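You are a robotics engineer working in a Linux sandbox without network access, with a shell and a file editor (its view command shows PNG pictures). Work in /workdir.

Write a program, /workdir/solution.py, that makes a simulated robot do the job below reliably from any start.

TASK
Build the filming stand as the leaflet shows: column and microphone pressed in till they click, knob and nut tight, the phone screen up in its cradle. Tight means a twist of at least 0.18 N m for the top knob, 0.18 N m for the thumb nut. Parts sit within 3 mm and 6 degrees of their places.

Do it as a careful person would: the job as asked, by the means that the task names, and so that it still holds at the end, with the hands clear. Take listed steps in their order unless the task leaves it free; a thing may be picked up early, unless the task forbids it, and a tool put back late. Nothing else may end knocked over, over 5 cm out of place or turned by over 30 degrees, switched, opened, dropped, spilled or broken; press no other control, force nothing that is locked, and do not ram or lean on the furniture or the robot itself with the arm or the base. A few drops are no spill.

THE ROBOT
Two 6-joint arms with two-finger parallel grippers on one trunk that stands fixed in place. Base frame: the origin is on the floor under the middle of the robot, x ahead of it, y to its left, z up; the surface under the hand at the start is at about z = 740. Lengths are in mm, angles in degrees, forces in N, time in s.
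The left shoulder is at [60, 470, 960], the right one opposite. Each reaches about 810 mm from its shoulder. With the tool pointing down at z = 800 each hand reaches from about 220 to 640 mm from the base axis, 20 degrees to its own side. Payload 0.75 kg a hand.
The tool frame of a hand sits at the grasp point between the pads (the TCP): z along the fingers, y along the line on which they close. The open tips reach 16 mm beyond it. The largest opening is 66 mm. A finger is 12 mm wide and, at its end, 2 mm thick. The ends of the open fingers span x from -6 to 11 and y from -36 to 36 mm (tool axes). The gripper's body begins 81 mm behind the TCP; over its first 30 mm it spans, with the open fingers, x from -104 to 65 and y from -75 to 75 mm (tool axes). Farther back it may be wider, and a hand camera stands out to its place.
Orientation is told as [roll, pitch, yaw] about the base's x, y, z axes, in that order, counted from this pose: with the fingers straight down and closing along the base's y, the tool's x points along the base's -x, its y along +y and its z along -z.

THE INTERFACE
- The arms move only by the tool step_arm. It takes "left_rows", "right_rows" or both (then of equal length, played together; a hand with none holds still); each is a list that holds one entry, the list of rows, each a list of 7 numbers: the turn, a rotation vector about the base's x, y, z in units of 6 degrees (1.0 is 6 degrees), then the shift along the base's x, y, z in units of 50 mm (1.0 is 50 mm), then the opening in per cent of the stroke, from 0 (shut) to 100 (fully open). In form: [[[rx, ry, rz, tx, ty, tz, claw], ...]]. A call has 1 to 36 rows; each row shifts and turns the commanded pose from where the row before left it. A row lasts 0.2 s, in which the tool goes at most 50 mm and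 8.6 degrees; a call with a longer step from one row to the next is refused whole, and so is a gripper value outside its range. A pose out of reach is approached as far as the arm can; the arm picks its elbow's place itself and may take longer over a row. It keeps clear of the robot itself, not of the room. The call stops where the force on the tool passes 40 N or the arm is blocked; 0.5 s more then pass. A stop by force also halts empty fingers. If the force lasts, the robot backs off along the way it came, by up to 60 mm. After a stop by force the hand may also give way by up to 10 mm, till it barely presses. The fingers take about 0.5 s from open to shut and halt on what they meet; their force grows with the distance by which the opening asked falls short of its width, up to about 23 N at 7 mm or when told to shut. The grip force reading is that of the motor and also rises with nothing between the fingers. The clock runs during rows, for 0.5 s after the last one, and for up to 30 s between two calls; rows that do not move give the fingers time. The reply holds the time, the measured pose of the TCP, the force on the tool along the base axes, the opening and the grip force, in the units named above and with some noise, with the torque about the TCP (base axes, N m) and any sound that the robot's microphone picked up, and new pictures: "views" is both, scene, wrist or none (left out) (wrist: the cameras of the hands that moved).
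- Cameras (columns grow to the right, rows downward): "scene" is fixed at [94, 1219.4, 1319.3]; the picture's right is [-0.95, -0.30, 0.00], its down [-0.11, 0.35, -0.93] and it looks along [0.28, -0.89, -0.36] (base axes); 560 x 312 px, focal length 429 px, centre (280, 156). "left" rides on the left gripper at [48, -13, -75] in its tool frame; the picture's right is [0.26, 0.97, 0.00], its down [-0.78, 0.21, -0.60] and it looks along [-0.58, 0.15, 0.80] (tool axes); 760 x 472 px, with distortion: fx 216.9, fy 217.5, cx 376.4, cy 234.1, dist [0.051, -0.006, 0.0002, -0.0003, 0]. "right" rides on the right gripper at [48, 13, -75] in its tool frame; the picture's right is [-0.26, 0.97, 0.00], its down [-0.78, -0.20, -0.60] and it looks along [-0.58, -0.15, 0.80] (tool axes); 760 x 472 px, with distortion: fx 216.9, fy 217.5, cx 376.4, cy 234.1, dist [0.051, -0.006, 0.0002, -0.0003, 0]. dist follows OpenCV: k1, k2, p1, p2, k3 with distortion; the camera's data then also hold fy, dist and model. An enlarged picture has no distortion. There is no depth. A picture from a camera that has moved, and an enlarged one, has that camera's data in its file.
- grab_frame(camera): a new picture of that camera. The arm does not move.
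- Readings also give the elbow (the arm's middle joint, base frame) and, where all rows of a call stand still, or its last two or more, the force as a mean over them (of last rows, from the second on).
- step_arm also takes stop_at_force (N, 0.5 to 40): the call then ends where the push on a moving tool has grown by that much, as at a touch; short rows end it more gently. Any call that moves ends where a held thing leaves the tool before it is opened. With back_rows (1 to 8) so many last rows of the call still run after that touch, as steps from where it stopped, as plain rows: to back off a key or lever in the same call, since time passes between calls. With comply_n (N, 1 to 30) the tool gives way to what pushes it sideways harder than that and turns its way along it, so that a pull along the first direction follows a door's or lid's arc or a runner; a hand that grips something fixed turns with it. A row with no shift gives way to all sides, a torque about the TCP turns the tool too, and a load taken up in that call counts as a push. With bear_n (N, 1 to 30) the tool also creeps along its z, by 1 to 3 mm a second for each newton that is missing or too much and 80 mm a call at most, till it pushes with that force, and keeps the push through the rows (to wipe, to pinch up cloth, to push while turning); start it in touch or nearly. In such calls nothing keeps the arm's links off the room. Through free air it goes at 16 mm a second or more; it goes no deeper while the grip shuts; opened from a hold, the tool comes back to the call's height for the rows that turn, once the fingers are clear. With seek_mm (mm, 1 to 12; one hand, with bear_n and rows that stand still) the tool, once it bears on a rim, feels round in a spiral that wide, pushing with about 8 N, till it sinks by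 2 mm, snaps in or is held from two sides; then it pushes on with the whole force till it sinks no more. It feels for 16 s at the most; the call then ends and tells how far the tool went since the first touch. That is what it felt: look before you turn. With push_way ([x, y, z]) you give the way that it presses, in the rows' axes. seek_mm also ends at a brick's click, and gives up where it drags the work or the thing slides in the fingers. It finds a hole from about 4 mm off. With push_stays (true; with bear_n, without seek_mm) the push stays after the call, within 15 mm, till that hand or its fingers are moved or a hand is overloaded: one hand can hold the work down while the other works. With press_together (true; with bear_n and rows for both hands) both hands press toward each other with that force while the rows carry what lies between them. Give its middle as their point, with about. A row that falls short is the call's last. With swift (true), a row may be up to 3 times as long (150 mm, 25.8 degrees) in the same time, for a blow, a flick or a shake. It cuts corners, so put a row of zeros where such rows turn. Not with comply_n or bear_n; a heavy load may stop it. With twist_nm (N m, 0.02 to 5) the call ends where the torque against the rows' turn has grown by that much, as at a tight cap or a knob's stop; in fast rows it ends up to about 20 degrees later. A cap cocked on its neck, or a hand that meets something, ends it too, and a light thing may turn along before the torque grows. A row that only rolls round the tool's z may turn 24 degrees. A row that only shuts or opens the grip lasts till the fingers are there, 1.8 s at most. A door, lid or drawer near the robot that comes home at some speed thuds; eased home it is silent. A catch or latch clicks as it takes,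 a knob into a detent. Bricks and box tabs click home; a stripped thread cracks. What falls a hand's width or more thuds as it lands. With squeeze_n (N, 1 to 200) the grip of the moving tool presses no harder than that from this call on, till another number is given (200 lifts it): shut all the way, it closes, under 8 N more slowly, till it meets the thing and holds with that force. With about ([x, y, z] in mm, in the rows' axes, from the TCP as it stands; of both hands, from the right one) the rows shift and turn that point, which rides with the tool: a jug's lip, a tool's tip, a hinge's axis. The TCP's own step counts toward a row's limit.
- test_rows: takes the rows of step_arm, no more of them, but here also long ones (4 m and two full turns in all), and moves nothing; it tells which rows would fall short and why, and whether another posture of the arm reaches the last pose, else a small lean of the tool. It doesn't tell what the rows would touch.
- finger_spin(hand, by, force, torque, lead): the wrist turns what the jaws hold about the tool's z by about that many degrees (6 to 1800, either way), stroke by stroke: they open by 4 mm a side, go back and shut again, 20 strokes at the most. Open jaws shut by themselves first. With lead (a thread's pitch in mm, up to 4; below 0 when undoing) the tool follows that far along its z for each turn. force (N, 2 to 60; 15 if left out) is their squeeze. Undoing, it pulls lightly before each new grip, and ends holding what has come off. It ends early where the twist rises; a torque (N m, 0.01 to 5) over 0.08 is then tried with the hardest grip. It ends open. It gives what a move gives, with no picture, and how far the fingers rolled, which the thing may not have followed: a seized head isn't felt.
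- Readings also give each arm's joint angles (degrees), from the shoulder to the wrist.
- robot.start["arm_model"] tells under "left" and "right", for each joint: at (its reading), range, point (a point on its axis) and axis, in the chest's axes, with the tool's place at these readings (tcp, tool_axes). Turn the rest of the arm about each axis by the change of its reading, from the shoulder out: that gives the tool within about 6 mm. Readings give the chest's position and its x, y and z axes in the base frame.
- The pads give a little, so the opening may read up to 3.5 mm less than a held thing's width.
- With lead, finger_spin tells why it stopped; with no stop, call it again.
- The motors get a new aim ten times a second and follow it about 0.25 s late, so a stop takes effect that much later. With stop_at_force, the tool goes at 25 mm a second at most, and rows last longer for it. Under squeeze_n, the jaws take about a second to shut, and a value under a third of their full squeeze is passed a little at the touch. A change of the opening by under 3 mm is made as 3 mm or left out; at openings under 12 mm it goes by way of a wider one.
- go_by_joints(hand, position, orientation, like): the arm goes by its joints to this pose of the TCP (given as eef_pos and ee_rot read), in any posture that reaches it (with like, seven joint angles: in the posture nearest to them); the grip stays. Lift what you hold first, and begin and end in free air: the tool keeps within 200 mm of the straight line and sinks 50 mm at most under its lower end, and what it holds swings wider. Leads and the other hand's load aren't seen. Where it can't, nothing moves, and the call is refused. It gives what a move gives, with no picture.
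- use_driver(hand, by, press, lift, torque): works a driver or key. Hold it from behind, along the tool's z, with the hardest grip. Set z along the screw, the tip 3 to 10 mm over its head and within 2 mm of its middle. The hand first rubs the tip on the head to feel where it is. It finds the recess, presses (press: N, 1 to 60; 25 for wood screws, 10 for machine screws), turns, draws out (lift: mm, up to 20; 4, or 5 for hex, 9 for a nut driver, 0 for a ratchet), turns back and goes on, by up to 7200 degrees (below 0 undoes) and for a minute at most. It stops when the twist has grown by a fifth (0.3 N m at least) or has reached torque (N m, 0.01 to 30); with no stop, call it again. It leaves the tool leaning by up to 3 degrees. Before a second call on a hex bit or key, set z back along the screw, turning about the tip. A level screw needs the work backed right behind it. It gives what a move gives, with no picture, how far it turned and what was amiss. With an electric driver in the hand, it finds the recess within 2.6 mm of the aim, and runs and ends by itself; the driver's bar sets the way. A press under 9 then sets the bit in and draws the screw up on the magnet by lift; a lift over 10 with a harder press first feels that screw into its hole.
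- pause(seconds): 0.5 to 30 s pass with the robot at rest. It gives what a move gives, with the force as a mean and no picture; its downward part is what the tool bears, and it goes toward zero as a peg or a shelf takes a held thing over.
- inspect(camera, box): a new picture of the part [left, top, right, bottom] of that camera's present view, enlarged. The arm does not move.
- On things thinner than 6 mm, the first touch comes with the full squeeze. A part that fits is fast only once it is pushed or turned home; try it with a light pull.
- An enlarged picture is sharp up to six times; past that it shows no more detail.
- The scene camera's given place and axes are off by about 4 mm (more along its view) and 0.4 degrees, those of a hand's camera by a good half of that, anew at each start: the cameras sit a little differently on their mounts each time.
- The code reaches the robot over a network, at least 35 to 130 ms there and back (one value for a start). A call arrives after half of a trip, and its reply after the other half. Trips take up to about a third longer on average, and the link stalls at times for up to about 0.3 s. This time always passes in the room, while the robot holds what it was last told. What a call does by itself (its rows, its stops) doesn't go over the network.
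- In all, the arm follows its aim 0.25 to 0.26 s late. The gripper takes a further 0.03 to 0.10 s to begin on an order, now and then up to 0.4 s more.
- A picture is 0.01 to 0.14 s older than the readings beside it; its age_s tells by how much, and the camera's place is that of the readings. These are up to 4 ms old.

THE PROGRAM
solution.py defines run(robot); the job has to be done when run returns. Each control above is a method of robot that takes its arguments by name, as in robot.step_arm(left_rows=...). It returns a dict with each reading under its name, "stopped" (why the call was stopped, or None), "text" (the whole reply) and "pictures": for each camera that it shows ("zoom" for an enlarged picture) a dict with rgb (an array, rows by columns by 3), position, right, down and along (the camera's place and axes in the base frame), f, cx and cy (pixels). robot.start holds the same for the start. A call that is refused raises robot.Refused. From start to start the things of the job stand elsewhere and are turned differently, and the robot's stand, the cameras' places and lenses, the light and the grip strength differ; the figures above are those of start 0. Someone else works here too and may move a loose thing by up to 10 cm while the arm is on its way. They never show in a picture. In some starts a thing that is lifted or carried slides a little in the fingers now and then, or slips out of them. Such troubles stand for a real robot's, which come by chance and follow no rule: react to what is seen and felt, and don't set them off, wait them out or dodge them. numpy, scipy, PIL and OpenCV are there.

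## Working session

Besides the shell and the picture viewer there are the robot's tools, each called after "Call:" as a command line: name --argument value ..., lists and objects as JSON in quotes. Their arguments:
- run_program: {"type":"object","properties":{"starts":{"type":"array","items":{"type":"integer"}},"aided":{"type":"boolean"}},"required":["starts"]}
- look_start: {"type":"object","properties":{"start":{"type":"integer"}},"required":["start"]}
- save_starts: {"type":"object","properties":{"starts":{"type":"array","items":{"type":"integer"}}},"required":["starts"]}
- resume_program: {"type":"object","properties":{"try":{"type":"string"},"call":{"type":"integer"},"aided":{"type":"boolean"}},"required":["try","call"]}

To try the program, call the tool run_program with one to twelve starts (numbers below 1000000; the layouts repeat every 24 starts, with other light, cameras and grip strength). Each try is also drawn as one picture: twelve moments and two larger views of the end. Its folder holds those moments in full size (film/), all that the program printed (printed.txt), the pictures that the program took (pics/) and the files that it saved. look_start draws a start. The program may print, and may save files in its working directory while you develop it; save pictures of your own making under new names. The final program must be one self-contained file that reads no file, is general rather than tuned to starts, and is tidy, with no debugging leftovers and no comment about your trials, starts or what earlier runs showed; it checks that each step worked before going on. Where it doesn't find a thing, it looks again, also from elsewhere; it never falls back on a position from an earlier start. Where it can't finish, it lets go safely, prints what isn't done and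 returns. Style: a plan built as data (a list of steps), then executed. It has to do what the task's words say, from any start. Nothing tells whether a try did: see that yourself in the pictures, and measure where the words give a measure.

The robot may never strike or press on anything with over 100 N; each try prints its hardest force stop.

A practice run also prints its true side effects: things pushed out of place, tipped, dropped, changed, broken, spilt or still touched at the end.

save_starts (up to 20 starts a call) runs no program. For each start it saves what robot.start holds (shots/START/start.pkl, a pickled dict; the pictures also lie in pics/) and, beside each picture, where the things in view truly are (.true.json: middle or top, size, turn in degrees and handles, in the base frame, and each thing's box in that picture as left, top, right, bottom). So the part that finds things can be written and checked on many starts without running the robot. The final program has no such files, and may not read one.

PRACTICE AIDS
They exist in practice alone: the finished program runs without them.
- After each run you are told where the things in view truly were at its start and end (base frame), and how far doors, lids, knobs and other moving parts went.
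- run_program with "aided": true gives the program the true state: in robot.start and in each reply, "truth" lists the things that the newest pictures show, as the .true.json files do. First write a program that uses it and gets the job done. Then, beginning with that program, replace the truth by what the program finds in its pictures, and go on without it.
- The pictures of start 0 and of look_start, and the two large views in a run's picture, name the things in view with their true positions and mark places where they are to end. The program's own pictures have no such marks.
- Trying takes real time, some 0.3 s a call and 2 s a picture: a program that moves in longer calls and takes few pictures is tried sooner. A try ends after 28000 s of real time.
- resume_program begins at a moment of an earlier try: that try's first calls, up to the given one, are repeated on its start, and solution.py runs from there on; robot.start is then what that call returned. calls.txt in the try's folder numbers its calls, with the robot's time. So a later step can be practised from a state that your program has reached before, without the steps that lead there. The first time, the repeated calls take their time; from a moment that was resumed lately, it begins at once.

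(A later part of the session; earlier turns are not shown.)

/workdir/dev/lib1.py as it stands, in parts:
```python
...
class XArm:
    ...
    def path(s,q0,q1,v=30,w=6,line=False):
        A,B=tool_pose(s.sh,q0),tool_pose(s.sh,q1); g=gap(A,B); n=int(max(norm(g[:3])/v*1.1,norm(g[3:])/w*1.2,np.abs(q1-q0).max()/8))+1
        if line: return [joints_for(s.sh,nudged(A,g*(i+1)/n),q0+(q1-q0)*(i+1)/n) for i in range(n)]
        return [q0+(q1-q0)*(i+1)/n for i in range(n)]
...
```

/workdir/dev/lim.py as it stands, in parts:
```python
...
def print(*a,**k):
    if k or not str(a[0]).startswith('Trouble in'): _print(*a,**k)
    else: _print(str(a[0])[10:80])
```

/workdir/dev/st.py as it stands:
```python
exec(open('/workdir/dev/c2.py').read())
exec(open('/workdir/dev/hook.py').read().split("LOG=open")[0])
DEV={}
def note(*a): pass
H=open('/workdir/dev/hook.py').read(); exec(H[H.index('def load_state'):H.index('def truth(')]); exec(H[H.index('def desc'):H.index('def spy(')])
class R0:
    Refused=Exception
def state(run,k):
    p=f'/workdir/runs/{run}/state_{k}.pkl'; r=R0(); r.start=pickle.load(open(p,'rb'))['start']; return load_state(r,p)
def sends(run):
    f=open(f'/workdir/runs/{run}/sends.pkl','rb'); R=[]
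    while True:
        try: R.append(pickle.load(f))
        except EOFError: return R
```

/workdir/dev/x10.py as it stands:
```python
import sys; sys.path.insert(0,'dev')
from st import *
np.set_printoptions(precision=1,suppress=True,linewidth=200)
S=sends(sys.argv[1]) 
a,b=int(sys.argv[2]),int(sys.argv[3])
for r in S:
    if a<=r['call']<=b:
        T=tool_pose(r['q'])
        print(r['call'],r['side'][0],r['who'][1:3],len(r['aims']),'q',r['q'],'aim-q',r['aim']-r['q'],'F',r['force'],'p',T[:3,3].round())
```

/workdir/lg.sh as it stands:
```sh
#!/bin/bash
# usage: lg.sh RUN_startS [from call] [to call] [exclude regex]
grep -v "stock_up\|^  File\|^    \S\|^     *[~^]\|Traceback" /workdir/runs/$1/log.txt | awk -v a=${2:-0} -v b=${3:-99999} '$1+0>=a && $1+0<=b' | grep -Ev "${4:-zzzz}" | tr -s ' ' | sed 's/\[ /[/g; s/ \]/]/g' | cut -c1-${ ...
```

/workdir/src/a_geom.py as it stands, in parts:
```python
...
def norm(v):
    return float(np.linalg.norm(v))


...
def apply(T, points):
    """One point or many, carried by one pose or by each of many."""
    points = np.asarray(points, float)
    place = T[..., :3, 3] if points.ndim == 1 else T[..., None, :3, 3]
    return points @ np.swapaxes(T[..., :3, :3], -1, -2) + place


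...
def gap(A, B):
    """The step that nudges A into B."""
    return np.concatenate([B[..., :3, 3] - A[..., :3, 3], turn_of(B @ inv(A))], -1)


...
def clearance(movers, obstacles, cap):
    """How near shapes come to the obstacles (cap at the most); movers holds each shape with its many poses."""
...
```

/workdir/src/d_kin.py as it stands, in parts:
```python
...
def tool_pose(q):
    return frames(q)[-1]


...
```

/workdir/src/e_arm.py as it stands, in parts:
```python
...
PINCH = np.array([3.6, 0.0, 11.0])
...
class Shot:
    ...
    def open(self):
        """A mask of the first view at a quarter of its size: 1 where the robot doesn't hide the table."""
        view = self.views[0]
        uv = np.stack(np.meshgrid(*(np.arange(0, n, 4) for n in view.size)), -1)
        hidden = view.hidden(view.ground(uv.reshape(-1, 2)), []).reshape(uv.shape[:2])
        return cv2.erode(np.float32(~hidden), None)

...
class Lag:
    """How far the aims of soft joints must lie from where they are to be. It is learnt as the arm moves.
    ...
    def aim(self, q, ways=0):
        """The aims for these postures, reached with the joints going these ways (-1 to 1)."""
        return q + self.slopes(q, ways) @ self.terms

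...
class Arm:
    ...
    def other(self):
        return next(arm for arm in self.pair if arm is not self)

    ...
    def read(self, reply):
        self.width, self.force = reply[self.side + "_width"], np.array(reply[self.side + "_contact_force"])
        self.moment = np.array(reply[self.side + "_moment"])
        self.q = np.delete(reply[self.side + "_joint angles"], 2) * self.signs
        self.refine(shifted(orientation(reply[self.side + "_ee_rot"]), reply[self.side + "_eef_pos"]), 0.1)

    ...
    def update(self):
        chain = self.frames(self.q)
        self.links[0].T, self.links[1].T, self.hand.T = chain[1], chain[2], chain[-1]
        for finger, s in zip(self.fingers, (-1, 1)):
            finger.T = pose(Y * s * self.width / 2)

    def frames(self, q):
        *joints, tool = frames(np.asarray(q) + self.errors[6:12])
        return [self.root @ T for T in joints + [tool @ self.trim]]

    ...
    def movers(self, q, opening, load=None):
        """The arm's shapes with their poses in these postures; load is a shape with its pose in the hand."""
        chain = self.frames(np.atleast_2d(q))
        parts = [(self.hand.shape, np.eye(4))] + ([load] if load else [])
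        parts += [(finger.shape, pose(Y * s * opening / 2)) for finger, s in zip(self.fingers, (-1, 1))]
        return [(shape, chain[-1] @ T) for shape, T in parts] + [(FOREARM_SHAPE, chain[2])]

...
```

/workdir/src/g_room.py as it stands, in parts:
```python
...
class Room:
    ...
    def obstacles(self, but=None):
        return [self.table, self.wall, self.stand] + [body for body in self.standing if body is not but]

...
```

View /workdir/runs/031_start5/film.png

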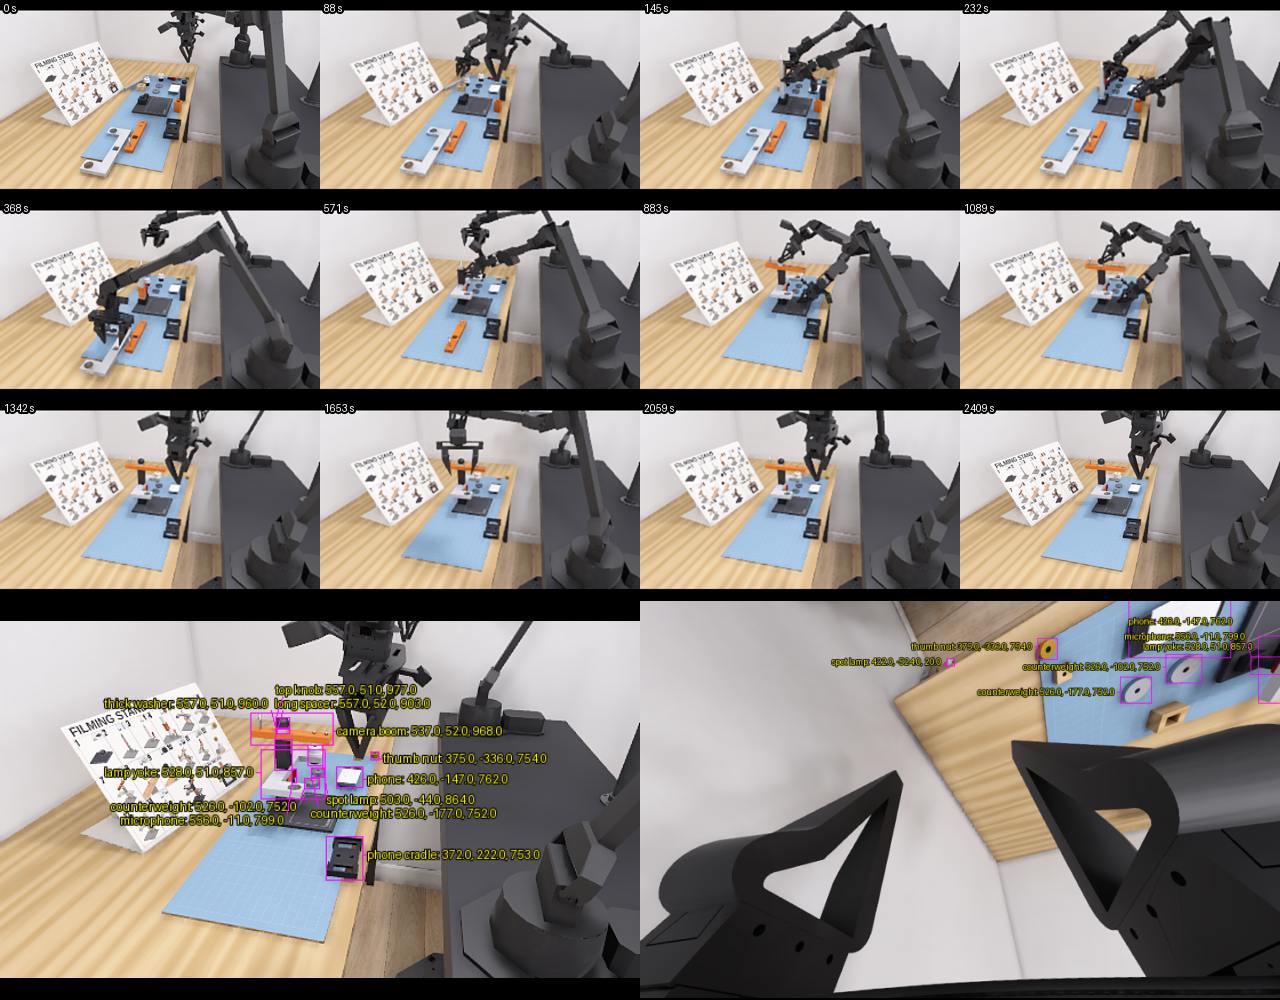

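```bash
cd /workdir; cat > dev/x12.py <<'E'
import sys,os,re,glob; sys.path.insert(0,'dev')
from st import *
np.set_printoptions(precision=1,suppress=True,linewidth=200)
for run in sorted(glob.glob('runs/0*_start*')):
    if not os.path.exists(run+'/sends.pkl') or not os.path.exists(run+'/log.txt'): continue
    L=open(run+'/log.txt').read(); name=run[5:]
    S=sends(name)
    for m in re.finditer(r'^ *(\d+) +(\d+)   > (.*held thing left.*)',L,re.M):
        c=int(m[1]); i=[k for k,r in enumerate(S) if r['call']>=c][0]; r=S[i]
        g=[x for x in S[:i] if 'shut' in x['who'] and x['side']==r['side']][-1]
        print(name,c,r['held'],r['who'][:3],len(r['aims']),m[3][:40],'since grip %.1f s'%(r['t']-g['t']),'rise',(tool_pose(r['q'])-tool_pose(g['q']))[:3,3].round())
    for m in re.finditer(r'^ *(\d+) +(\d+) fit\d+ look_at_load x\d+ +(LOST )?(\S+).*\| \S+?(?: \S+?)?\[(.*)\]',L,re.M):
        v=np.array(m[5].split(),float)
        if np.linalg.norm(v[:3])>3 or np.linalg.norm(v[3:])>4: print('    slide',name,m[1],m[4],v)
E
python3 dev/x12.py; grep -h "has slipped" runs/031*/log.txt | head
```

```text
    slide 031_start0 42 column [ 0.8 -1.1  0.5  4.8 -0.3 -2.5]
031_start1 1047 None ['follow', 'trace', 'stroke'] 20 stopped in row 19 (right hand): the held since grip 4.7 s rise [12. -7. 23.]
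031_start1 1304 cradle ['follow', 'settle', 'drop_in'] 5 stopped in row 3 (left hand): the held t since grip 20.2 s rise [  52. -334.  221.]
    slide 031_start1 213 yoke [ 2.   0.   2.5 -0.1  3.2 -0.4]
    slide 031_start1 697 weight [ 0.8  0.7 -0.1  0.4  8.2  0.3]
    slide 031_start1 1294 cradle [5.2 0.1 3.4 0.1 1.5 0.1]
031_start13 44 column ['follow', 'trace', 'glide'] 7 stopped in row 7 (right hand): the held  since grip 2.0 s rise [ 0.  1. 41.]
031_start13 319 long spacer ['follow', 'trace', 'glide'] 7 stopped in row 5 (left hand): the held t since grip 2.0 s rise [-0. -1. 32.]
031_start13 806 lamp ['follow', 'trace', 'glide'] 7 stopped in row 7 (right hand): the held  since grip 2.4 s rise [-0.  0. 38.]
031_start13 807 None ['relax', 'withdraw', 'back_out'] 3 stopped (right hand): the held thing lef since grip 4.4 s rise [ 3.  1. 43.]
    slide 031_start13 90 column [ 0.7 -0.6  1.5  3.6  0.4 -2.4]
    slide 031_start13 479 boom [ 2.7 -1.5  1.3  2.3  2.6 -3. ]
031_start2 689 weight ['follow', 'travel', 'approach'] 20 stopped in row 4 (right hand): the held  since grip 8.5 s rise [ 15. -49. 130.]
    slide 031_start2 640 lamp [ 2.4  0.1  3.3 -0.  -0.5  0. ]
    slide 031_start2 735 weight [ 1.1  0.7  3.6 -0.7  6.9  1.3]
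    slide 031_start2 786 nut [-0.1 -0.2  2.1 -0.2  4.1  0.4]
    slide 031_start3 583 weight [-0.2  0.3 -1.1 -0.5 -5.2 -0.5]
031_start4 57 column ['follow', 'trace', 'glide'] 7 stopped in row 6 (right hand): the held  since grip 1.6 s rise [ 1.  1. 36.]
031_start4 716 weight ['follow', 'trace', 'glide'] 7 stopped in row 7 (right hand): the held  since grip 2.5 s rise [-2. -0. 39.]
031_start4 1042 None ['follow', 'trace', 'stroke'] 18 stopped in row 18 (right hand): the held since grip 4.5 s rise [ 9. -6.  8.]
    slide 031_start4 337 long [11.3  0.1  6.7  0.8 -0.1  0.6]
    slide 031_start4 339 long [ 2.8 -0.1  3.3  0.1 -1.8 -0. ]
    slide 031_start4 686 lamp [ 6.6  0.4  1.7 -0.2 -2.7  0.5]
031_start5 664 lamp ['follow', 'travel', 'approach'] 36 heard: thud, thud, thud stopped in row 1 since grip 6.7 s rise [-97.   4. 231.]
    slide 031_start5 287 long [2.7 0.  1.7 0.  0.3 0.1]
    slide 031_start5 380 washer [ 1.4 -0.3 -2.7 -0.1  0.6  0.1]
031_start6 417 None ['follow', 'trace', 'stroke'] 27 stopped in row 27 (left hand): the held  since grip 6.5 s rise [ 26.  29. -11.]
031_start6 611 lamp ['follow', 'trace', 'glide'] 7 stopped in row 7 (right hand): the held  since grip 2.4 s rise [-1.  0. 39.]
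    slide 031_start6 62 column [ 0.4  0.8 -0.6 -3.5  0.1 -2.1]
    slide 031_start6 192 yoke [ 5.   0.   4.5 -0.1  0.3  0.1]
    slide 031_start8 798 nut [-0.3 -0.1  1.5 -0.4  5.5  0.7]
031_start9 984 None ['follow', 'trace', 'stroke'] 18 stopped in row 12 (right hand): the held since grip 3.4 s rise [ 2.  1. 12.]
    slide 031_start9 408 washer [-0.2 -0.1 -0.8  0.7  4.2  0.3]
    slide 031_start9 1215 cradle [-0.7  0.1  3.6 -0.3  0.   0. ]
```

```bash
cd /workdir; W=230 ./lg.sh 031_start6 987 1068 "stops so far: 1$"; python3 dev/x10.py 031_start6 990 1003; grep "stock_up" runs/031_start6/log.txt | cut -c1-600 | grep -o "^ *[0-9]*\|cradl[^]]*\]" | paste -sd' '
```

```text
 987 2066 fit108 study boom 0.87/301 washer 0.93/158 knob 0.87/240 weight 0.94/225 weight 0.96/246 nut 0.94/228 | 
 987 2066 GAUGE [-0.17 0.24 0.3 -0.07 -0.04 -0.]
 991 2074 > stops so far: 1 stopped in row 7 (left hand): the arm was blocked; the commanded pose is now the measured one
 991 2074 TROUBLE the left arm was stopped (stopped in row 7 (left hand): the arm was blocked; the commanded pose is now the measured one)
 991 2074 STATE 17 real 5312
 991 2074 choose ===== cradle [-127. 243. 0.] l25^ az112 c12 | l25^ az-107 c13 [0. 0. 8.] True
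 993 2081 fit109 look_at x1 cradle 0.94/590 | 
 997 2088 try [-1.31 -2.42 8.06] [-0.77 -0.28 -1.02 0.47 2.43 -0.91] [-1. -1. -1. 1. 1. -1.] [-46. 38. 98. 14. 68. 17.]
 998 2089 try [-0.8 -1.77 6.74] [-0.75 -0.15 -0.94 0.71 2.18 -1.2] [-1. -1. -1. 1. 1. -1.] [-46. 38. 98. 14. 68. 17.]
 999 2091 try [0.16 -2.36 7.31] [-0.75 -0.23 -1.01 0.79 2.09 -1.11] [-1. -1. -1. 1. 1. -1.] [-46. 38. 98. 14. 68. 17.]
1000 2092 grip 0 0.00
1000 2092 TROUBLE the cradle is not between the fingers
1003 2095 grip 66.00 66.00
1039 2157 rss 394
1039 2157 choose ===== cradle [-115. 248. 0.] l35^ az-66 c21 | l35^ az-106 c17 [0. 0. 8.] True
1041 2172 fit110 look_at x1 cradle 0.93/588 | 
1045 2178 try [0.8 -0.4 0.69] [0.13 0.01 -0.04 -0.17 0.3 0.27] [1. -1. 1. 1. 1. -1.] [-25. 23. 139. -109. 25. -28.]
1046 2179 grip 0 56.90
1048 2181 fit111 look_at_load x1 cradle 0.93/601 | 
1050 2187 fit112 look_at_load x1 cradle 0.90/585 | 
1053 2193 fit113 study cradle 0.89/803 short 1.00/38 yoke 0.89/389 long s 0.95/114 boom 0.91/212 washer 0.92/47 knob 0.87/106 lamp 0.82/153 lamp 0.90/63 weight 0.77/57 weight 0.90/87 nut 0.76/44 | hand[-0. 0.1 -0.8 -0.1 0.1 -0.1] 
1056 2195 fit114 study cradle 0.86/804 short 1.00/35 yoke 0.85/366 long s 0.95/112 boom 0.93/172 washer 0.95/36 knob 0.84/157 lamp 0.83/159 lamp 0.86/56 weight 0.81/56 weight 0.82/42 nut 0.76/35 | 
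1057 2198 try [-0.39 0.4 -1.67] [-0.01 0.03 0.23 0.04 -0.07 0.01] [-1. -1. -1. -1. 1. -1.] [-38. 37. 58. -31. 76. -104.]
1058 2199 try [0.63 0.02 0.71] [-0.03 -0.06 -0.09 0.21 -0.08 -0.08] [-1. -1. -1. -1. 1. -1.] [-38. 37. 58. -31. 76. -104.]
1059 2201 enter 0 None sank 4.08 [0.04 -0.25 1.62 0.03 -0.21 0.12]
1060 2202 slide 6.00 -3.00 [0.09 -0.52 0.21 -0.26 -0.19 0.15]
1062 2204 grip 66.00 66.00
1065 2206 fit115 study short 1.00/24 yoke 0.90/408 long s 0.93/100 boom 0.91/130 washer 0.84/61 knob 0.93/176 lamp 0.81/166 lamp 0.82/98 weight 0.86/110 weight 0.83/112 nut 0.83/64 cradle 0.87/848 | 
1065 2206 GAUGE cradle [-0.09 0.06 0.24 0.05 -0.26 -0.02]
1065 2206 STATE 18 real 5439
1065 2206 choose ===== phone [-91. -199. 11.] r35u az90 c0 | r35u az72 c9 [-0. 0. 8.] True
1067 2214 fit116 look_at x1 phone 0.92/386 | phone[-0.6 1.8 0.2 0.6 0.1 0.1]
990 r ['travel', 'park'] 20 q [ -8.  -21.3 107.4   0.9  89.   -0.9] aim-q [-0.1 -0.8 -0.3 -0.3  0.3  0.4] F [3.1 0.1 1.1] p [261. -34. 123.]
991 l ['travel', 'park'] 29 q [-63.5  42.5  74.2  35.   57.6 102.4] aim-q [0. 0. 0. 0. 0. 0.] F [ 0.  -0.9  0.8] p [ 332. -448. -126.]
992 l ['travel', 'approach'] 17 q [-47.1  33.5  93.8  14.2  77.9  17.1] aim-q [ 1.1  0.1  1.1 -0.7 -3.1  0.6] F [-2.6  2.2  0.5] p [ 289. -241. -141.]
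994 l ['trace', 'glide'] 5 q [-47.1  35.7  95.2  14.3  74.8  16.3] aim-q [ 1.2  0.1  1.8 -0.9 -3.1  1. ] F [0.3 0.  2. ] p [ 285. -237. -163.]
995 l ['trace', 'glide'] 6 q [-46.9  36.9  96.4  14.5  72.1  16.2] aim-q [ 1.2  0.3  1.4 -0.9 -2.7  0.8] F [-0.4 -0.9  1.2] p [ 285. -234. -178.]
996 l ['trace', 'glide'] 6 q [-46.9  38.   96.6  14.7  71.1  15.9] aim-q [ 1.3  0.1  1.6 -1.1 -3.   1.1] F [ 0.2 -0.2  0.9] p [ 284. -233. -187.]
997 l ['settle', 'reach_for'] 5 q [-46.5  37.9  96.8  14.2  70.7  16.3] aim-q [ 1.   0.3  1.4 -0.6 -2.8  0.7] F [-0.9 -0.6  1.6] p [ 284. -232. -187.]
998 l ['settle', 'reach_for'] 5 q [-46.5  38.   96.9  14.4  70.5  16. ] aim-q [ 1.1  0.2  1.4 -0.9 -2.7  1.1] F [-0.1  0.1  1.6] p [ 284. -231. -189.]
999 l ['settle', 'reach_for'] 5 q [-46.5  37.9  96.8  14.5  70.4  16.1] aim-q [ 1.1  0.3  1.5 -1.  -2.8  1.1] F [ 0.3 -0.5  1.3] p [ 285. -232. -188.]
1000 l ['g', 'shut'] 1 q [-47.1  38.   96.8  14.   70.6  16.4] aim-q [ 1.7  0.2  1.4 -0.6 -3.   0.8] F [-1.6 -0.8  3.5] p [ 281. -235. -189.]
1002 l ['withdraw', 'back_out'] 3 q [-47.5  38.1  96.1  14.5  72.4  15.9] aim-q [ 0.6 -0.8  0.9 -0.5 -2.6  0.5] F [-0.4  1.3 -0.5] p [ 280. -235. -184.]
1003 l ['g', 'withdraw'] 1 q [-47.6  38.1  95.9  14.6  72.5  15.7] aim-q [ 0.8 -0.8  1.  -0.6 -2.6  0.6] F [-0.9  0.4 -0.8] p [ 280. -236. -184.]
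  34 cradl[-127  242    0]  460 cradl[-126  242    0]  649 cradl[-127  243    0] 1039 cradl[-115  248    0]
```

```bash
cd /workdir; for s in 0 3 8 9; do echo "== $s"; grep -n "TROUBLE" runs/031_start$s/log.txt | cut -c1-120; done
```

```text
== 0
234: 407   668 TROUBLE the left arm can't reach that far
235: 408   669 TROUBLE the left arm can't reach that far
476: 767  1448 TROUBLE the lamp is not where it was
== 3
500: 756  1524 TROUBLE the right arm can't reach that far
== 8
191: 320   576 TROUBLE the boom is not where it was
== 9
56: 112   211 TROUBLE the column didn't click
224: 409   738 TROUBLE the right arm can't reach that far
405: 700  1418 TROUBLE there is no free way for the right arm
406: 701  1424 TROUBLE there is no free way for the right arm
407: 703  1426 TROUBLE there is no free way for the right arm
408: 703  1426 TROUBLE there is no free way for the right arm
409: 703  1426 TROUBLE there is no free way for the right arm
410: 703  1426 TROUBLE there is no free way for the right arm
411: 703  1426 TROUBLE there is no free way for the right arm
412: 703  1426 TROUBLE there is no free way for the right arm
413: 703  1426 TROUBLE there is no free way for the right arm
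612: 984  2054 TROUBLE the right arm was stopped (stopped in row 12 (right hand): the held thing left the tool; the comm
661:1095  2300 TROUBLE the nut is not down on its seat
```

```bash
cd /workdir; python3 dev/x10.py 031_start6 982 992; grep -n "^99[01]\b\|^ *99[01]" runs/031_start6/calls.txt | cut -c1-200; cat > dev/x13.py <<'E'
import sys,os; sys.path.insert(0,'dev')
from st import *
np.set_printoptions(precision=1,suppress=True,linewidth=200)
run,k,c=sys.argv[1],int(sys.argv[2]),int(sys.argv[3])
b=state(run,k); S=sends(run); r=[r for r in S if r['call']==c][0]
arm=[a for a in b.room.arms if a.side==r['side']][0]
o=[x for x in S if x['call']<c and x['side']!=r['side']][-1]; arm.other.q=o['q']; arm.other.update()
lag=Lag(); lag.terms=r['lag']
for q in [r['q0']]+[a-(lag.aim(a)-a) for a in r['aims'][:int(sys.argv[4])]]+[r['q']]:
    out=[]
    for (name,m) in zip(('palm','f1','f2','forearm'),arm.movers(q,20)):
        d=[(clearance([m],[x],40)[0],x.name) for x in b.room.obstacles()+arm.other.bodies]; out.append('%s %.0f %s'%(name,*min(d)))
    print(q,apply(arm.frames(q)[-1],PINCH).round(),out)
E
python3 dev/x13.py 031_start6 17 991 10
```

```text
982 r ['trace', 'glide'] 7 q [ 26.9  46.4  37.9  52.5  64.3 -61.4] aim-q [-0.1 -3.1  0.8  0.7 -0.4 -0.3] F [ 3.7  2.8 -1.4] p [519. 423.  93.]
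983 l ['withdraw', 'tighten'] 3 q [-60.   53.1  66.3  37.4  48.9 105.2] aim-q [-0.1 -1.3 -0.3  0.4 -0.2 -0.6] F [-0.3  1.9  0.3] p [ 376. -468. -184.]
984 l ['g', 'withdraw'] 1 q [-60.   53.1  66.3  37.6  49.  104.9] aim-q [-0.1 -1.3 -0.2  0.1 -0.3 -0.3] F [-0.4  0.8  0.5] p [ 377. -468. -183.]
985 l ['trace', 'glide'] 7 q [-61.8  46.4  71.   36.7  51.5 104.8] aim-q [-0.4 -2.1  0.4  0.6  0.  -1.1] F [ 4.3 -5.7 -2.5] p [ 355. -465. -143.]
990 r ['travel', 'park'] 20 q [ -8.  -21.3 107.4   0.9  89.   -0.9] aim-q [-0.1 -0.8 -0.3 -0.3  0.3  0.4] F [3.1 0.1 1.1] p [261. -34. 123.]
991 l ['travel', 'park'] 29 q [-63.5  42.5  74.2  35.   57.6 102.4] aim-q [0. 0. 0. 0. 0. 0.] F [ 0.  -0.9  0.8] p [ 332. -448. -126.]
992 l ['travel', 'approach'] 17 q [-47.1  33.5  93.8  14.2  77.9  17.1] aim-q [ 1.1  0.1  1.1 -0.7 -3.1  0.6] F [-2.6  2.2  0.5] p [ 289. -241. -141.]
990:990 2072.5 s step_arm
991:991 2074.5 s step_arm
[-61.9  44.2  71.2  36.9  51.6 104.3] [-38.   1.  81.] ['palm -8 boom', 'f1 27 boom', 'f2 21 yoke', 'forearm 40 base']
[-62.6  41.7  72.1  36.4  52.9 104.6] [-46.   0. 101.] ['palm -9 boom', 'f1 16 boom', 'f2 23 yoke', 'forearm 40 base']
[-63.2  40.   72.7  36.1  54.2 104.8] [-52.   1. 113.] ['palm -4 boom', 'f1 12 boom', 'f2 26 yoke', 'forearm 40 base']
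[-63.8  38.3  73.2  35.7  55.4 105. ] [-59.   2. 125.] ['palm 7 boom', 'f1 12 boom', 'f2 29 yoke', 'forearm 40 base']
[-64.3  36.6  73.8  35.4  56.6 105.2] [-65.   3. 138.] ['palm 19 boom', 'f1 17 boom', 'f2 32 boom', 'forearm 40 base']
[-62.8  34.9  74.5  34.4  57.9 102.5] [-56.  17. 148.] ['palm 25 boom', 'f1 11 boom', 'f2 15 boom', 'forearm 40 base']
[-61.5  33.6  75.   33.7  58.8 100.1] [-50.  29. 156.] ['palm 29 boom', 'f1 9 boom', 'f2 3 boom', 'forearm 40 base']
[-60.4  32.5  75.5  32.9  59.6  98. ] [-44.  39. 162.] ['palm 38 boom', 'f1 5 boom', 'f2 -5 boom', 'forearm 40 base']
[-59.2  31.3  75.9  32.2  60.5  95.8] [-39.  50. 169.] ['palm 40 base', 'f1 10 boom', 'f2 -7 boom', 'forearm 40 base']
[-58.   30.1  76.4  31.5  61.3  93.6] [-35.  61. 176.] ['palm 40 base', 'f1 14 boom', 'f2 -7 boom', 'forearm 40 base']
[-56.9  29.   76.9  30.7  62.2  91.4] [-30.  72. 182.] ['palm 40 base', 'f1 23 boom', 'f2 -2 boom', 'forearm 40 base']
[-63.5  42.5  74.2  35.   57.6 102.4] [-66.  23.  77.] ['palm -0 boom', 'f1 35 boom', 'f2 30 boom', 'forearm 40 base']
```

```bash
cd /workdir; cat > dev/x14.py <<'E'
import sys,os; sys.path.insert(0,'dev')
from st import *
np.set_printoptions(precision=1,suppress=True,linewidth=200)
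for s in (0,1,2,3,4,5,6,7,8,9,13):
    S=sends('031_start%d'%s); last={}
    for r in S:
        p=last.get(r['side']); last[r['side']]=r
        if p is not None and np.allclose(p['aim'],r['aim0']):
            d=gap(tool_pose(p['q']),tool_pose(r['q0']))[:3]
            if norm(d)>6: print(s,p['call'],r['call'],r['side'][0],p['who'][1:4],'dt %.0f'%(r['t']-p['t']),d,'aim-q',p['aim']-p['q'],r['q0']-p['q'])
E
python3 dev/x14.py | head -50
```

```text
0 141 194 r ['travel', 'post_watcher', 'run'] dt 85 [-1.  -1.6 10.3] aim-q [-0.2 -2.5  0.4  0.7 -0.1 -0.4] [-0.2 -0.9 -0.   0.2  0.3  0. ]
0 194 237 r ['travel', 'post_watcher', 'run'] dt 63 [ 0.5 -0.3 -7.8] aim-q [-0.1 -0.8  0.8 -1.  -0.5  0.7] [-0.1  0.5  0.4 -0.1 -0.1 -0. ]
0 249 290 r ['travel', 'post_watcher', 'run'] dt 56 [ 0.5 -0.6 -6.8] aim-q [-0.1 -0.8  0.5 -0.5 -0.3  0.1] [-0.1  0.4  0.5 -0.1 -0.1  0. ]
0 833 848 l ['trace', 'glide', 'withdraw'] dt 30 [ 2.1 -0.3  8.6] aim-q [ 0.1 -2.1 -0.9 -0.2  0.  -0. ] [ 0.1 -0.6 -0.4  0.   0.1 -0. ]
0 1186 1197 l ['trace', 'glide', 'withdraw'] dt 20 [-0.2 -0.1 10.2] aim-q [ 0.1 -2.2 -1.1 -0.2  0.4 -0.6] [-0.  -0.5 -0.9  0.   0.5 -0.6]
1 215 276 l ['travel', 'post_watcher', 'run'] dt 88 [ 1.5 -0.4 -5.9] aim-q [ 0.2 -0.1 -1.   0.4 -0.3  0.3] [ 0.2  0.6 -0.   0.2 -0.2  0. ]
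1 272 293 r ['trace', 'glide', 'withdraw'] dt 43 [ 1.5 -0.5  9.2] aim-q [-0.3 -2.2 -0.6  0.5  0.  -0.2] [-0.1 -0.7 -0.4 -0.1  0.1 -0. ]
1 330 403 l ['travel', 'post_watcher', 'run'] dt 102 [-1.7 -1.  -7.6] aim-q [-0.3 -0.3 -0.6 -0.4 -0.3  0.1] [-0.2  0.5  0.3 -0.2 -0.2  0.1]
1 400 414 r ['trace', 'glide', 'withdraw'] dt 25 [-0.5  1.1  6.3] aim-q [ 0.1 -2.5  0.1  0.  -0.5 -0.2] [ 0.1 -0.4 -0.5  0.   0.2 -0. ]
1 700 724 l ['travel', 'post_watcher', 'run'] dt 34 [-0.1 -1.1 11.6] aim-q [-0.3 -2.2 -0.9 -0.1 -0.6  0.3] [-0.1 -0.6 -0.7  0.2 -0.1  0. ]
1 756 783 l ['travel', 'post_watcher', 'run'] dt 41 [-1.1  0.2  6.3] aim-q [-0.2 -2.2 -0.4 -0.  -0.1 -0.9] [-0.1 -0.8  0.4 -0.  -0.3 -0.3]
1 780 794 r ['trace', 'glide', 'withdraw'] dt 27 [ 0.7 -1.3 10.4] aim-q [-0.2 -2.5 -0.2  0.2 -0.2  0.1] [-0.1 -0.5 -1.  -0.3  0.6  0.3]
2 45 77 l ['travel', 'post_watcher', 'run'] dt 49 [-1.1  1.9 -5.6] aim-q [ 0.3 -0.4 -0.  -0.1 -0.3  0.3] [ 0.1  0.4  0.3  0.2 -0.2 -0.1]
2 152 211 r ['travel', 'post_watcher', 'run'] dt 92 [-2.  -0.9  8.6] aim-q [ 0.  -2.1 -0.   0.6  0.   0.1] [-0.  -1.   0.3  0.2  0.1 -0. ]
3 162 197 r ['travel', 'post_watcher', 'run'] dt 58 [-1.4  0.5  9.7] aim-q [ 0.2 -1.7 -0.6  0.4 -0.2 -0.1] [ 0.1 -0.8 -0.4 -0.1  0.2  0. ]
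3 257 269 r ['trace', 'glide', 'withdraw'] dt 25 [ 0.7 -0.5  7. ] aim-q [-0.2 -2.1 -0.5  0.1 -0.3 -0.2] [-0.1 -0.6 -0.2 -0.1  0.1  0.1]
3 318 329 l ['trace', 'glide', 'withdraw'] dt 21 [-0.8 -0.6  7. ] aim-q [-0.3 -2.1 -1.5  0.   0.5  0.2] [-0.1 -0.5 -0.4 -0.1  0.1  0. ]
3 332 385 l ['travel', 'post_watcher', 'run'] dt 79 [-1.5  0.8 -6.4] aim-q [-0.3 -0.1 -0.1 -0.4 -0.  -0.1] [-0.1  0.4  0.4 -0.1 -0.1 -0. ]
3 584 653 l ['travel', 'post_watcher', 'run'] dt 108 [-1.5 -0.9 13.5] aim-q [-0.3 -1.9 -1.3 -0.  -0.1 -0.2] [-0.2 -1.3 -0.1  0.  -0.4  0.3]
3 650 664 r ['trace', 'glide', 'withdraw'] dt 34 [-1.6  0.5  9.2] aim-q [ 0.3 -2.  -1.3  0.   0.4  0.2] [ 0.2 -0.6 -0.4 -0.1  0.2  0.1]
4 471 512 l ['travel', 'post_watcher', 'run'] dt 61 [ 0.8  0.6 -6.2] aim-q [ 0.2 -0.2  0.1 -1.1 -0.2  0.8] [ 0.1  0.8 -0.1 -0.5  0.2  0.2]
4 508 523 r ['trace', 'glide', 'withdraw'] dt 33 [-0.6  0.6 10. ] aim-q [ 0.2 -2.2 -0.6 -0.  -0.2  0. ] [ 0.1 -0.6 -0.6  0.1  0.2 -0. ]
4 882 898 r ['trace', 'glide', 'withdraw'] dt 21 [ 0.1 -0.8  8.4] aim-q [-0.  -2.2 -1.1  0.1  0.1  0.2] [-0.1 -0.5 -0.5 -0.1  0.2  0. ]
4 1178 1191 l ['trace', 'glide', 'withdraw'] dt 24 [0.6 0.7 7. ] aim-q [ 0.1 -2.1 -0.7  0.   0.1 -0.2] [ 0.1 -0.5 -0.4  0.1  0.2  0. ]
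5 224 277 r ['travel', 'post_watcher', 'run'] dt 86 [ 1.9  1.1 -6.2] aim-q [-0.2 -0.6  0.1 -0.6 -0.5  0.4] [-0.1  1.  -0.7  0.   0.  -0.3]
5 367 378 l ['trace', 'glide', 'withdraw'] dt 20 [-0.1 -0.4  6.5] aim-q [ 0.  -1.8 -1.5  0.1  0.1 -0. ] [-0.  -0.4 -0.4 -0.   0.1 -0. ]
6 196 295 r ['travel', 'post_watcher', 'run'] dt 150 [ 1.7 -0.5 -6.4] aim-q [-0.2  0.  -0.9 -0.3  0.2 -0.5] [-0.2  0.6  0.2 -0.3 -0.1  0. ]
6 319 331 l ['trace', 'glide', 'withdraw'] dt 25 [-0.8 -0.7  7.6] aim-q [-0.3 -1.4 -2.5 -0.2  0.8  0.5] [-0.1 -0.5 -0.3 -0.1  0.1 -0. ]
6 728 742 l ['trace', 'glide', 'withdraw'] dt 34 [1.6 0.2 7.9] aim-q [ 0.2 -2.4 -0.4  0.   0.  -0.3] [ 0.1 -0.6 -0.4  0.1  0.1 -0. ]
6 813 828 r ['trace', 'glide', 'withdraw'] dt 32 [-1.  -1.5  8.9] aim-q [-0.2 -2.5 -0.1  0.2 -0.1  0.2] [-0.1 -0.8 -0.  -0.   0.1  0. ]
6 1063 1075 l ['trace', 'glide', 'withdraw'] dt 22 [0.8 0.5 6.1] aim-q [ 0.2 -2.5 -0.3 -0.2 -0.3  0. ] [ 0.1 -0.5 -0.3  0.1  0.1 -0. ]
7 191 213 r ['trace', 'glide', 'withdraw'] dt 47 [ 0.1 -1.3  6.5] aim-q [-0.1 -2.7  0.8  0.1 -0.2 -0.2] [-0.1 -0.8  0.3 -0.1  0.2  0. ]
7 253 275 r ['trace', 'glide', 'withdraw'] dt 53 [ 2.2 -0.1 11.4] aim-q [ 0.  -3.1  0.9  0.3 -1.  -0.8] [-0.1 -0.9 -0.4 -0.1  0.2  0. ]
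7 314 335 r ['trace', 'glide', 'withdraw'] dt 44 [ 0.9 -0.   9.5] aim-q [ 0.  -2.1 -0.3  0.2 -0.3 -0.3] [ 0.  -0.8 -0.3 -0.2  0.   0.1]
7 427 443 r ['trace', 'glide', 'withdraw'] dt 31 [ 0.3 -2.   8.5] aim-q [-0.1 -3.3  1.4  0.  -1.5 -0.4] [-0.2 -1.1  0.6  0.1 -0.5 -0. ]
7 642 673 l ['travel', 'post_watcher', 'run'] dt 51 [-1.3  0.2  7.1] aim-q [-0.1 -2.2 -0.  -0.5 -0.4 -0.3] [-0.1 -0.8  0.3 -0.1 -0.1 -0.2]
7 715 729 r ['trace', 'glide', 'withdraw'] dt 28 [ 0.3 -0.7  9.1] aim-q [ 0.1 -2.3 -0.9 -0.3 -0.3  0.5] [-0.  -0.5 -0.5 -0.2  0.1  0.1]
8 60 66 r ['travel', 'approach', 'carry'] dt 13 [-0.6 -0.4 -6.5] aim-q [-0.1 -0.9  0.2 -0.3 -0.5 -0.3] [-0.1  0.1  0.8 -0.1 -0.6  0.1]
8 193 232 r ['travel', 'post_watcher', 'run'] dt 68 [-0.8 -0.5 13.6] aim-q [ 0.2 -2.5 -0.2  0.9  0.1 -0.3] [-0.1 -0.9 -0.6  0.2  0.3  0.1]
8 232 293 r ['travel', 'post_watcher', 'run'] dt 101 [ 1.7  0.1 -5.8] aim-q [-0.2 -0.4 -0.3 -0.4 -0.3  0.1] [-0.2  0.5  0.1 -0.1 -0.2 -0.1]
8 402 413 l ['trace', 'glide', 'withdraw'] dt 21 [-0.5 -0.8  6.7] aim-q [-0.2 -2.8 -0.3  0.2 -0.3  0.3] [-0.1 -0.5 -0.2 -0.1 -0.1  0.2]
8 735 747 l ['trace', 'glide', 'withdraw'] dt 25 [1.6 0.3 7. ] aim-q [ 0.2 -2.6 -0.1 -0.1 -0.6 -0.1] [ 0.1 -0.5 -0.3  0.   0.   0. ]
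8 1086 1098 l ['trace', 'glide', 'withdraw'] dt 24 [0.2 0.4 6.7] aim-q [ 0.1 -2.  -1.3 -0.2  0.4 -0.2] [ 0.1 -0.4 -0.4 -0.1  0.1 -0. ]
9 263 313 r ['travel', 'post_watcher', 'run'] dt 82 [ 1.2 -0.8 -6.7] aim-q [-0.3 -0.4  0.1 -0.3 -0.3 -0.1] [-0.1  0.5  0.5 -0.1 -0.2  0.1]
9 350 362 r ['trace', 'glide', 'withdraw'] dt 24 [ 0.9 -0.5  6.8] aim-q [-0.3 -2.7  0.4  0.5 -0.8 -0.5] [-0.1 -0.6 -0.1 -0.1 -0.1  0.1]
9 397 409 l ['trace', 'glide', 'withdraw'] dt 25 [-1.  -0.7  7.5] aim-q [-0.3 -2.8  0.3  0.2 -0.6 -0.2] [-0.1 -0.5 -0.4 -0.   0.2 -0.1]
9 490 505 r ['trace', 'glide', 'withdraw'] dt 35 [-0.2 -0.1 10.5] aim-q [ 0.1 -2.1 -1.2  0.   0.1 -0.1] [-0.  -0.7 -0.6  0.1  0.3 -0.1]
9 819 834 r ['trace', 'glide', 'withdraw'] dt 35 [-1.1 -0.9  9.7] aim-q [ 0.1 -2.3 -0.4 -0.1 -0.1  0.1] [-0.  -0.8 -0.2  0.1  0.2 -0. ]
```

```bash
cd /workdir; W=230 ./lg.sh 031_start9 668 770 "zzzz"; python3 dev/x10.py 031_start9 690 745 | cut -c1-200 | head -30
```

```text
 668 1358 grip 54 53.80
 670 1360 fit076 look_at x1 lamp 0.90/316 | lamp[-0.2 1.4 0.8 0.2 -0. 0.]
 670 1360 choose ===== lamp [-120. 121. 1.] l0^ az83 c0 | l0u az126 c0 [0. 0. 38.] True
 673 1372 fit077 look_at x1 lamp 0.84/238 | lamp[0.3 -0.3 -0.8 -0.2 0.1 -0.]
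 677 1378 grip 0 35.00
 679 1380 fit078 look_at_load x1 lamp 0.88/222 | lamp[0.6 0.1 0. 0. 0.3 0.]
 681 1387 fit079 look_at_load x1 lamp 0.94/237 | 
 685 1400 fit080 study lamp 0.93/402 base 1.00/236 yoke 0.91/698 | base[0.8 -0.4 0. 0. -0. -0.2] hand[-1. -0.3 -1. -0.1 0. -0.] hand[0.1 0.7 0.2 -0. 0.1 0.] column[0. -0.3 -0.6 -0.2 -0.1 0.2] long s[0. 0. -0.6 -0.1 -0.1 0.9]
 688 1402 fit081 study lamp 0.90/426 base 1.00/233 yoke 0.94/639 | 
 690 1405 try [-0.32 -0.27 -1.36] [0.04 0.07 0.15 -0.2 -0.19 0.08] [1. -1. -1. -1. 1. -1.] [-45. 37. 62. -5. 85. -129.]
 691 1407 dipped [-1.8 0.17 21.38 -0.12 6.86 -0.01] 23.70
 692 1408 drawn [0.5 -0.54 21.2 0.05 7.02 -0.19]
 693 1410 enter 0 [1. 0. 0.] sank 7.23 [0.01 0.1 16.47 -0.03 0.02 -0.23]
 694 1412 slide 6.00 10.47 [0.28 -0.29 10.36 -0.35 -0.3 -0.13]
 695 1413 slide 12.00 -1.64 [0.63 -0.5 0.46 -0.36 -0.37 -0.14]
 697 1415 grip 54 54.00
 700 1418 fit082 study base 1.00/243 yoke 0.96/622 lamp 0.88/464 | 
 700 1418 GAUGE lamp [-0.19 -0.2 0.36 0.14 0. -0.]
 700 1418 STATE 13 real 2766
 700 1418 choose ===== weight [-1. -228. 0.] r50u az102 c9 | r50u az7 c0 [0. 0. 9.] True
 700 1418 TROUBLE there is no free way for the right arm
 701 1424 TROUBLE there is no free way for the right arm
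 703 1426 TROUBLE there is no free way for the right arm
 703 1426 TROUBLE there is no free way for the right arm
 703 1426 TROUBLE there is no free way for the right arm
 703 1426 TROUBLE there is no free way for the right arm
 703 1426 TROUBLE there is no free way for the right arm
 703 1426 TROUBLE there is no free way for the right arm
 703 1426 TROUBLE there is no free way for the right arm
 740 1498 rss 399
 740 1498 choose ===== weight [-2. -229. -0.] r50u az137 c14 | r50u az7 c0 [0. 0. 9.] True
 742 1517 fit083 look_at x1 weight 0.94/245 | weight[-1.2 0.6 1.1 -0.4 0.4 0.]
 746 1522 grip 0 40.50
 748 1524 fit084 look_at_load x1 weight 0.95/186 | 
 751 1534 fit085 look_at_load x1 weight 0.97/191 | 
 754 1540 fit086 study weight 0.92/221 boom 0.89/440 washer 1.00/20 knob 0.91/157 | hand[-0.2 -0.5 -0.7 -0.2 0.1 0.] weight[-0.2 -0.2 0.7 -0.1 -0. 0.1] knob[-0.3 1.2 1.7 -0.5 -0.1 -0.]
 757 1542 fit087 study weight 0.88/214 boom 0.90/382 washer 0.93/13 knob 0.93/188 | 
 758 1544 try [0.02 -0.16 1.] [-0.06 -0.3 0.38 0.07 -0.37 -0.13] [-1. -1. -1. 1. 1. -1.] [57. 41. 50. -44. 60. 62.]
 759 1546 enter 0 None sank 6.28 [0.25 -0.68 33.92 -0.04 -0.07 0.17]
 760 1547 slide 6.00 27.92 [-0.51 0.08 26.72 -0.14 0.07 0.08]
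 761 1548 slide 12.00 14.72 [-0.94 -0.03 14.26 -0.05 0.2 -0.]
 762 1550 slide 18 -3.00 [0.12 0.36 0.54 0.22 -0.12 -0.15]
 764 1552 grip 62 61.50
 767 1554 fit088 study boom 0.88/237 washer 0.96/55 knob 0.93/342 weight 0.89/305 | 
 767 1554 GAUGE weight [-0.01 0.59 0.43 0.23 -0.17 0.]
 767 1554 STATE 14 real 2906
 767 1554 choose ===== weight [10. -156. 0.] r51u az82 c11 | r50u az6 c5 [0. 0. 9.] True
 769 1562 fit089 look_at x1 weight 0.91/235 | weight[-0.9 0.9 0.6 -0.7 0.4 0.]
690 l ['settle', 'lean_in'] 5 q [ -44.6   37.2   62.4   -4.9   84.7 -129. ] aim-q [-0.2 -0.4 -0.3  0.2 -0.   0. ] F [ 0.9 -0.7  1. ] p [ 352. -370.  -45.]
691 l ['trace', 'move'] 4 q [ -44.5   37.2   63.    -4.7   83.7 -128.9] aim-q [-0.1 -0.3 -0.3  0.1 -0.  -0.1] F [ 1.6 -1.8  1.7] p [ 353. -370.  -49.]
692 l ['trace', 'move'] 4 q [ -44.4   38.    61.7   -4.7   84.5 -128.7] aim-q [ 0.4 -0.1 -1.4 -0.   0.3  0.1] F [-5.3  5.2 -1. ] p [ 355. -371.  -50.]
693 l ['trace', 'move'] 8 q [ -46.7   32.9   71.2   -0.1   74.8 -131.4] aim-q [-0.2 -2.  -0.3  0.  -0.2 -0.5] F [ 4.6 -3.7 -0.3] p [ 348. -370.  -54.]
694 l ['trace', 'glide'] 3 q [ -46.7   32.9   72.4   -0.1   73.1 -131.5] aim-q [-0.1 -0.  -0.8  0.1  0.5 -0.4] F [ 0.1 -0.5  0.9] p [ 348. -370.  -60.]
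695 l ['trace', 'glide'] 4 q [ -46.7   33.5   73.3   -0.1   71.5 -131.6] aim-q [-0.1  0.1 -0.5  0.1  0.2 -0.3] F [-0.1  1.2  8.2] p [ 349. -370.  -70.]
696 l ['withdraw', 'bring'] 3 q [ -46.7   33.5   73.3   -0.1   71.6 -131.6] aim-q [-0.  -1.2 -0.6 -0.  -0.1 -0.1] F [-0.7  2.2  0. ] p [ 349. -370.  -70.]
697 l ['g', 'withdraw'] 1 q [ -46.7   33.5   73.3   -0.1   71.6 -131.6] aim-q [-0.  -1.2 -0.5 -0.  -0.1 -0.1] F [-2.1  1.5 -0.4] p [ 349. -370.  -69.]
698 l ['trace', 'glide'] 7 q [ -46.6   31.2   68.2   -0.2   78.9 -131.6] aim-q [-0.  -1.9 -1.   0.1  0.   0.1] F [ 0.8  0.1 -1.9] p [ 349. -370.  -24.]
701 l ['travel', 'park'] 18 q [ -7.8 -20.3 105.1  -0.   89.9   0. ] aim-q [-0.1 -0.6 -0.3  0.   0.1  0.1] F [ 3.  -0.5  1.2] p [267. -36. 130.]
706 l ['travel', 'park'] 4 q [ -8.  -19.  105.   -0.1  90.    0.1] aim-q [-0.3 -0.1 -0.7  0.1 -0.1 -0.1] F [-1.   0.3 -2.2] p [270. -38. 125.]
708 r ['travel', 'park'] 31 q [ -7.8 -19.8 104.8  -0.3  89.7   0.1] aim-q [-0.5 -0.9 -0.9  0.4  0.3  0.1] F [ 1.   0.4 -2.3] p [269. -38. 130.]
709 r ['travel', 'sweep'] 14 q [ 48.5 -11.6 111.1 -10.5  73.2  49.3] aim-q [ 0.2 -0.3  0.2 -0.2 -0.4  0. ] F [0.9 0.6 1.6] p [238. 217.  62.]
712 r ['travel', 'sweep'] 15 q [  5.   -6.4 105.8  13.1  75.6 -74.1] aim-q [-0.1 -0.2 -0.9  0.3  0.2 -0.3] F [-3.   0.4 -0.9] p [336.  73.  62.]
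715 r ['travel', 'sweep'] 11 q [  25.1   12.4   80.3   -1.4   86.9 -116.5] aim-q [ 0.2 -0.5 -0.6 -0.  -0.1 -0.3] F [-3.9 -2.5 -1.3] p [386. 175.  66.]
718 r ['travel', 'sweep'] 19 q [ 48.9  21.8  66.1  -5.4  93.8 117. ] aim-q [ 0.4 -0.3 -0.6 -0.3 -0.1  0.5] F [-3.7 -3.7 -2.2] p [317. 335.  68.]
721 r ['travel', 'sweep'] 14 q [ 64.1  -8.8 110.  -15.1  56.6  33. ] aim-q [ 0.5 -1.2  0.2 -0.5 -0.4  0.2] F [2.4 4.2 1.4] p [207. 327.  68.]
724 r ['travel', 'park'] 16 q [ -7.7 -19.8 105.    0.   89.7   0.1] aim-q [-0.4 -1.3 -0.6  0.1  0.3 -0.1] F [-0.4 -0.3 -2. ] p [269. -36. 129.]
725 l ['travel', 'sweep'] 12 q [-47.  -14.1 113.1   8.6  72.3 -46.9] aim-q [-0.4 -0.2  0.1  0.4 -0.4 -0.5] F [ 1.1 -0.4  2.1] p [ 234. -209.   63.]
728 l ['travel', 'sweep'] 15 q [ -2.7  -7.2 106.1 -14.8  75.7  76.9] aim-q [ 0.2 -0.2 -0.5 -0.4 -0.2  0.2] F [-2.9 -0.9 -0.4] p [335. -66.  66.]
731 l ['travel', 'sweep'] 11 q [-23.4  10.6  82.6  -0.4  85.1 118.4] aim-q [-0.2 -0.3 -0.6  0.2  0.2  0.3] F [-3.8  1.5 -1.8] p [ 385. -168.   67.]
734 l ['travel', 'sweep'] 19 q [ -48.2   19.3   70.2    4.2   91.6 -116. ] aim-q [-0.1 -0.3 -0.8  0.1  0.  -0.1] F [-3.3  3.7 -1.9] p [ 312. -327.   66.]
737 l ['travel', 'sweep'] 14 q [-63.6 -10.9 112.2  13.9  55.6 -32.2] aim-q [-0.1 -1.4  0.  -0.1 -0.2  0.3] F [ 1.3 -2.7  1.2] p [ 203. -319.   68.]
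740 l ['travel', 'park'] 14 q [ -8.  -20.5 105.4  -0.2  89.7   0.1] aim-q [ 0.2 -0.7 -1.1 -0.1  0.4  0.1] F [ 1.2  1.  -1.4] p [266. -38. 130.]
741 r ['travel', 'approach'] 19 q [  15.    47.4   80.7   39.1   85.3 -139.5] aim-q [ 0.1 -0.5 -0.5  0.4  0.1 -0.5] F [-3.9 -1.3  0.9] p [ 369.  229. -158.]
743 r ['trace', 'glide'] 4 q [  16.    49.3   81.8   39.9   82.7 -140.8] aim-q [ 0.1 -0.4  0.2  0.4  0.1 -0.1] F [1.  0.5 1.3] p [ 361.  236. -178.]
744 r ['trace', 'glide'] 4 q [  16.6   50.5   82.5   40.3   80.9 -141.3] aim-q [ 0.1 -0.3  0.   0.5  0.2 -0.4] F [0.7 0.3 1. ] p [ 356.  239. -191.]
745 r ['trace', 'glide'] 4 q [  17.1   51.3   82.4   40.8   80.3 -141.9] aim-q [ 0.  -0.4 -0.4  0.3  0.  -0.3] F [-3.7 -2.3  1.3] p [ 354.  243. -198.]
```

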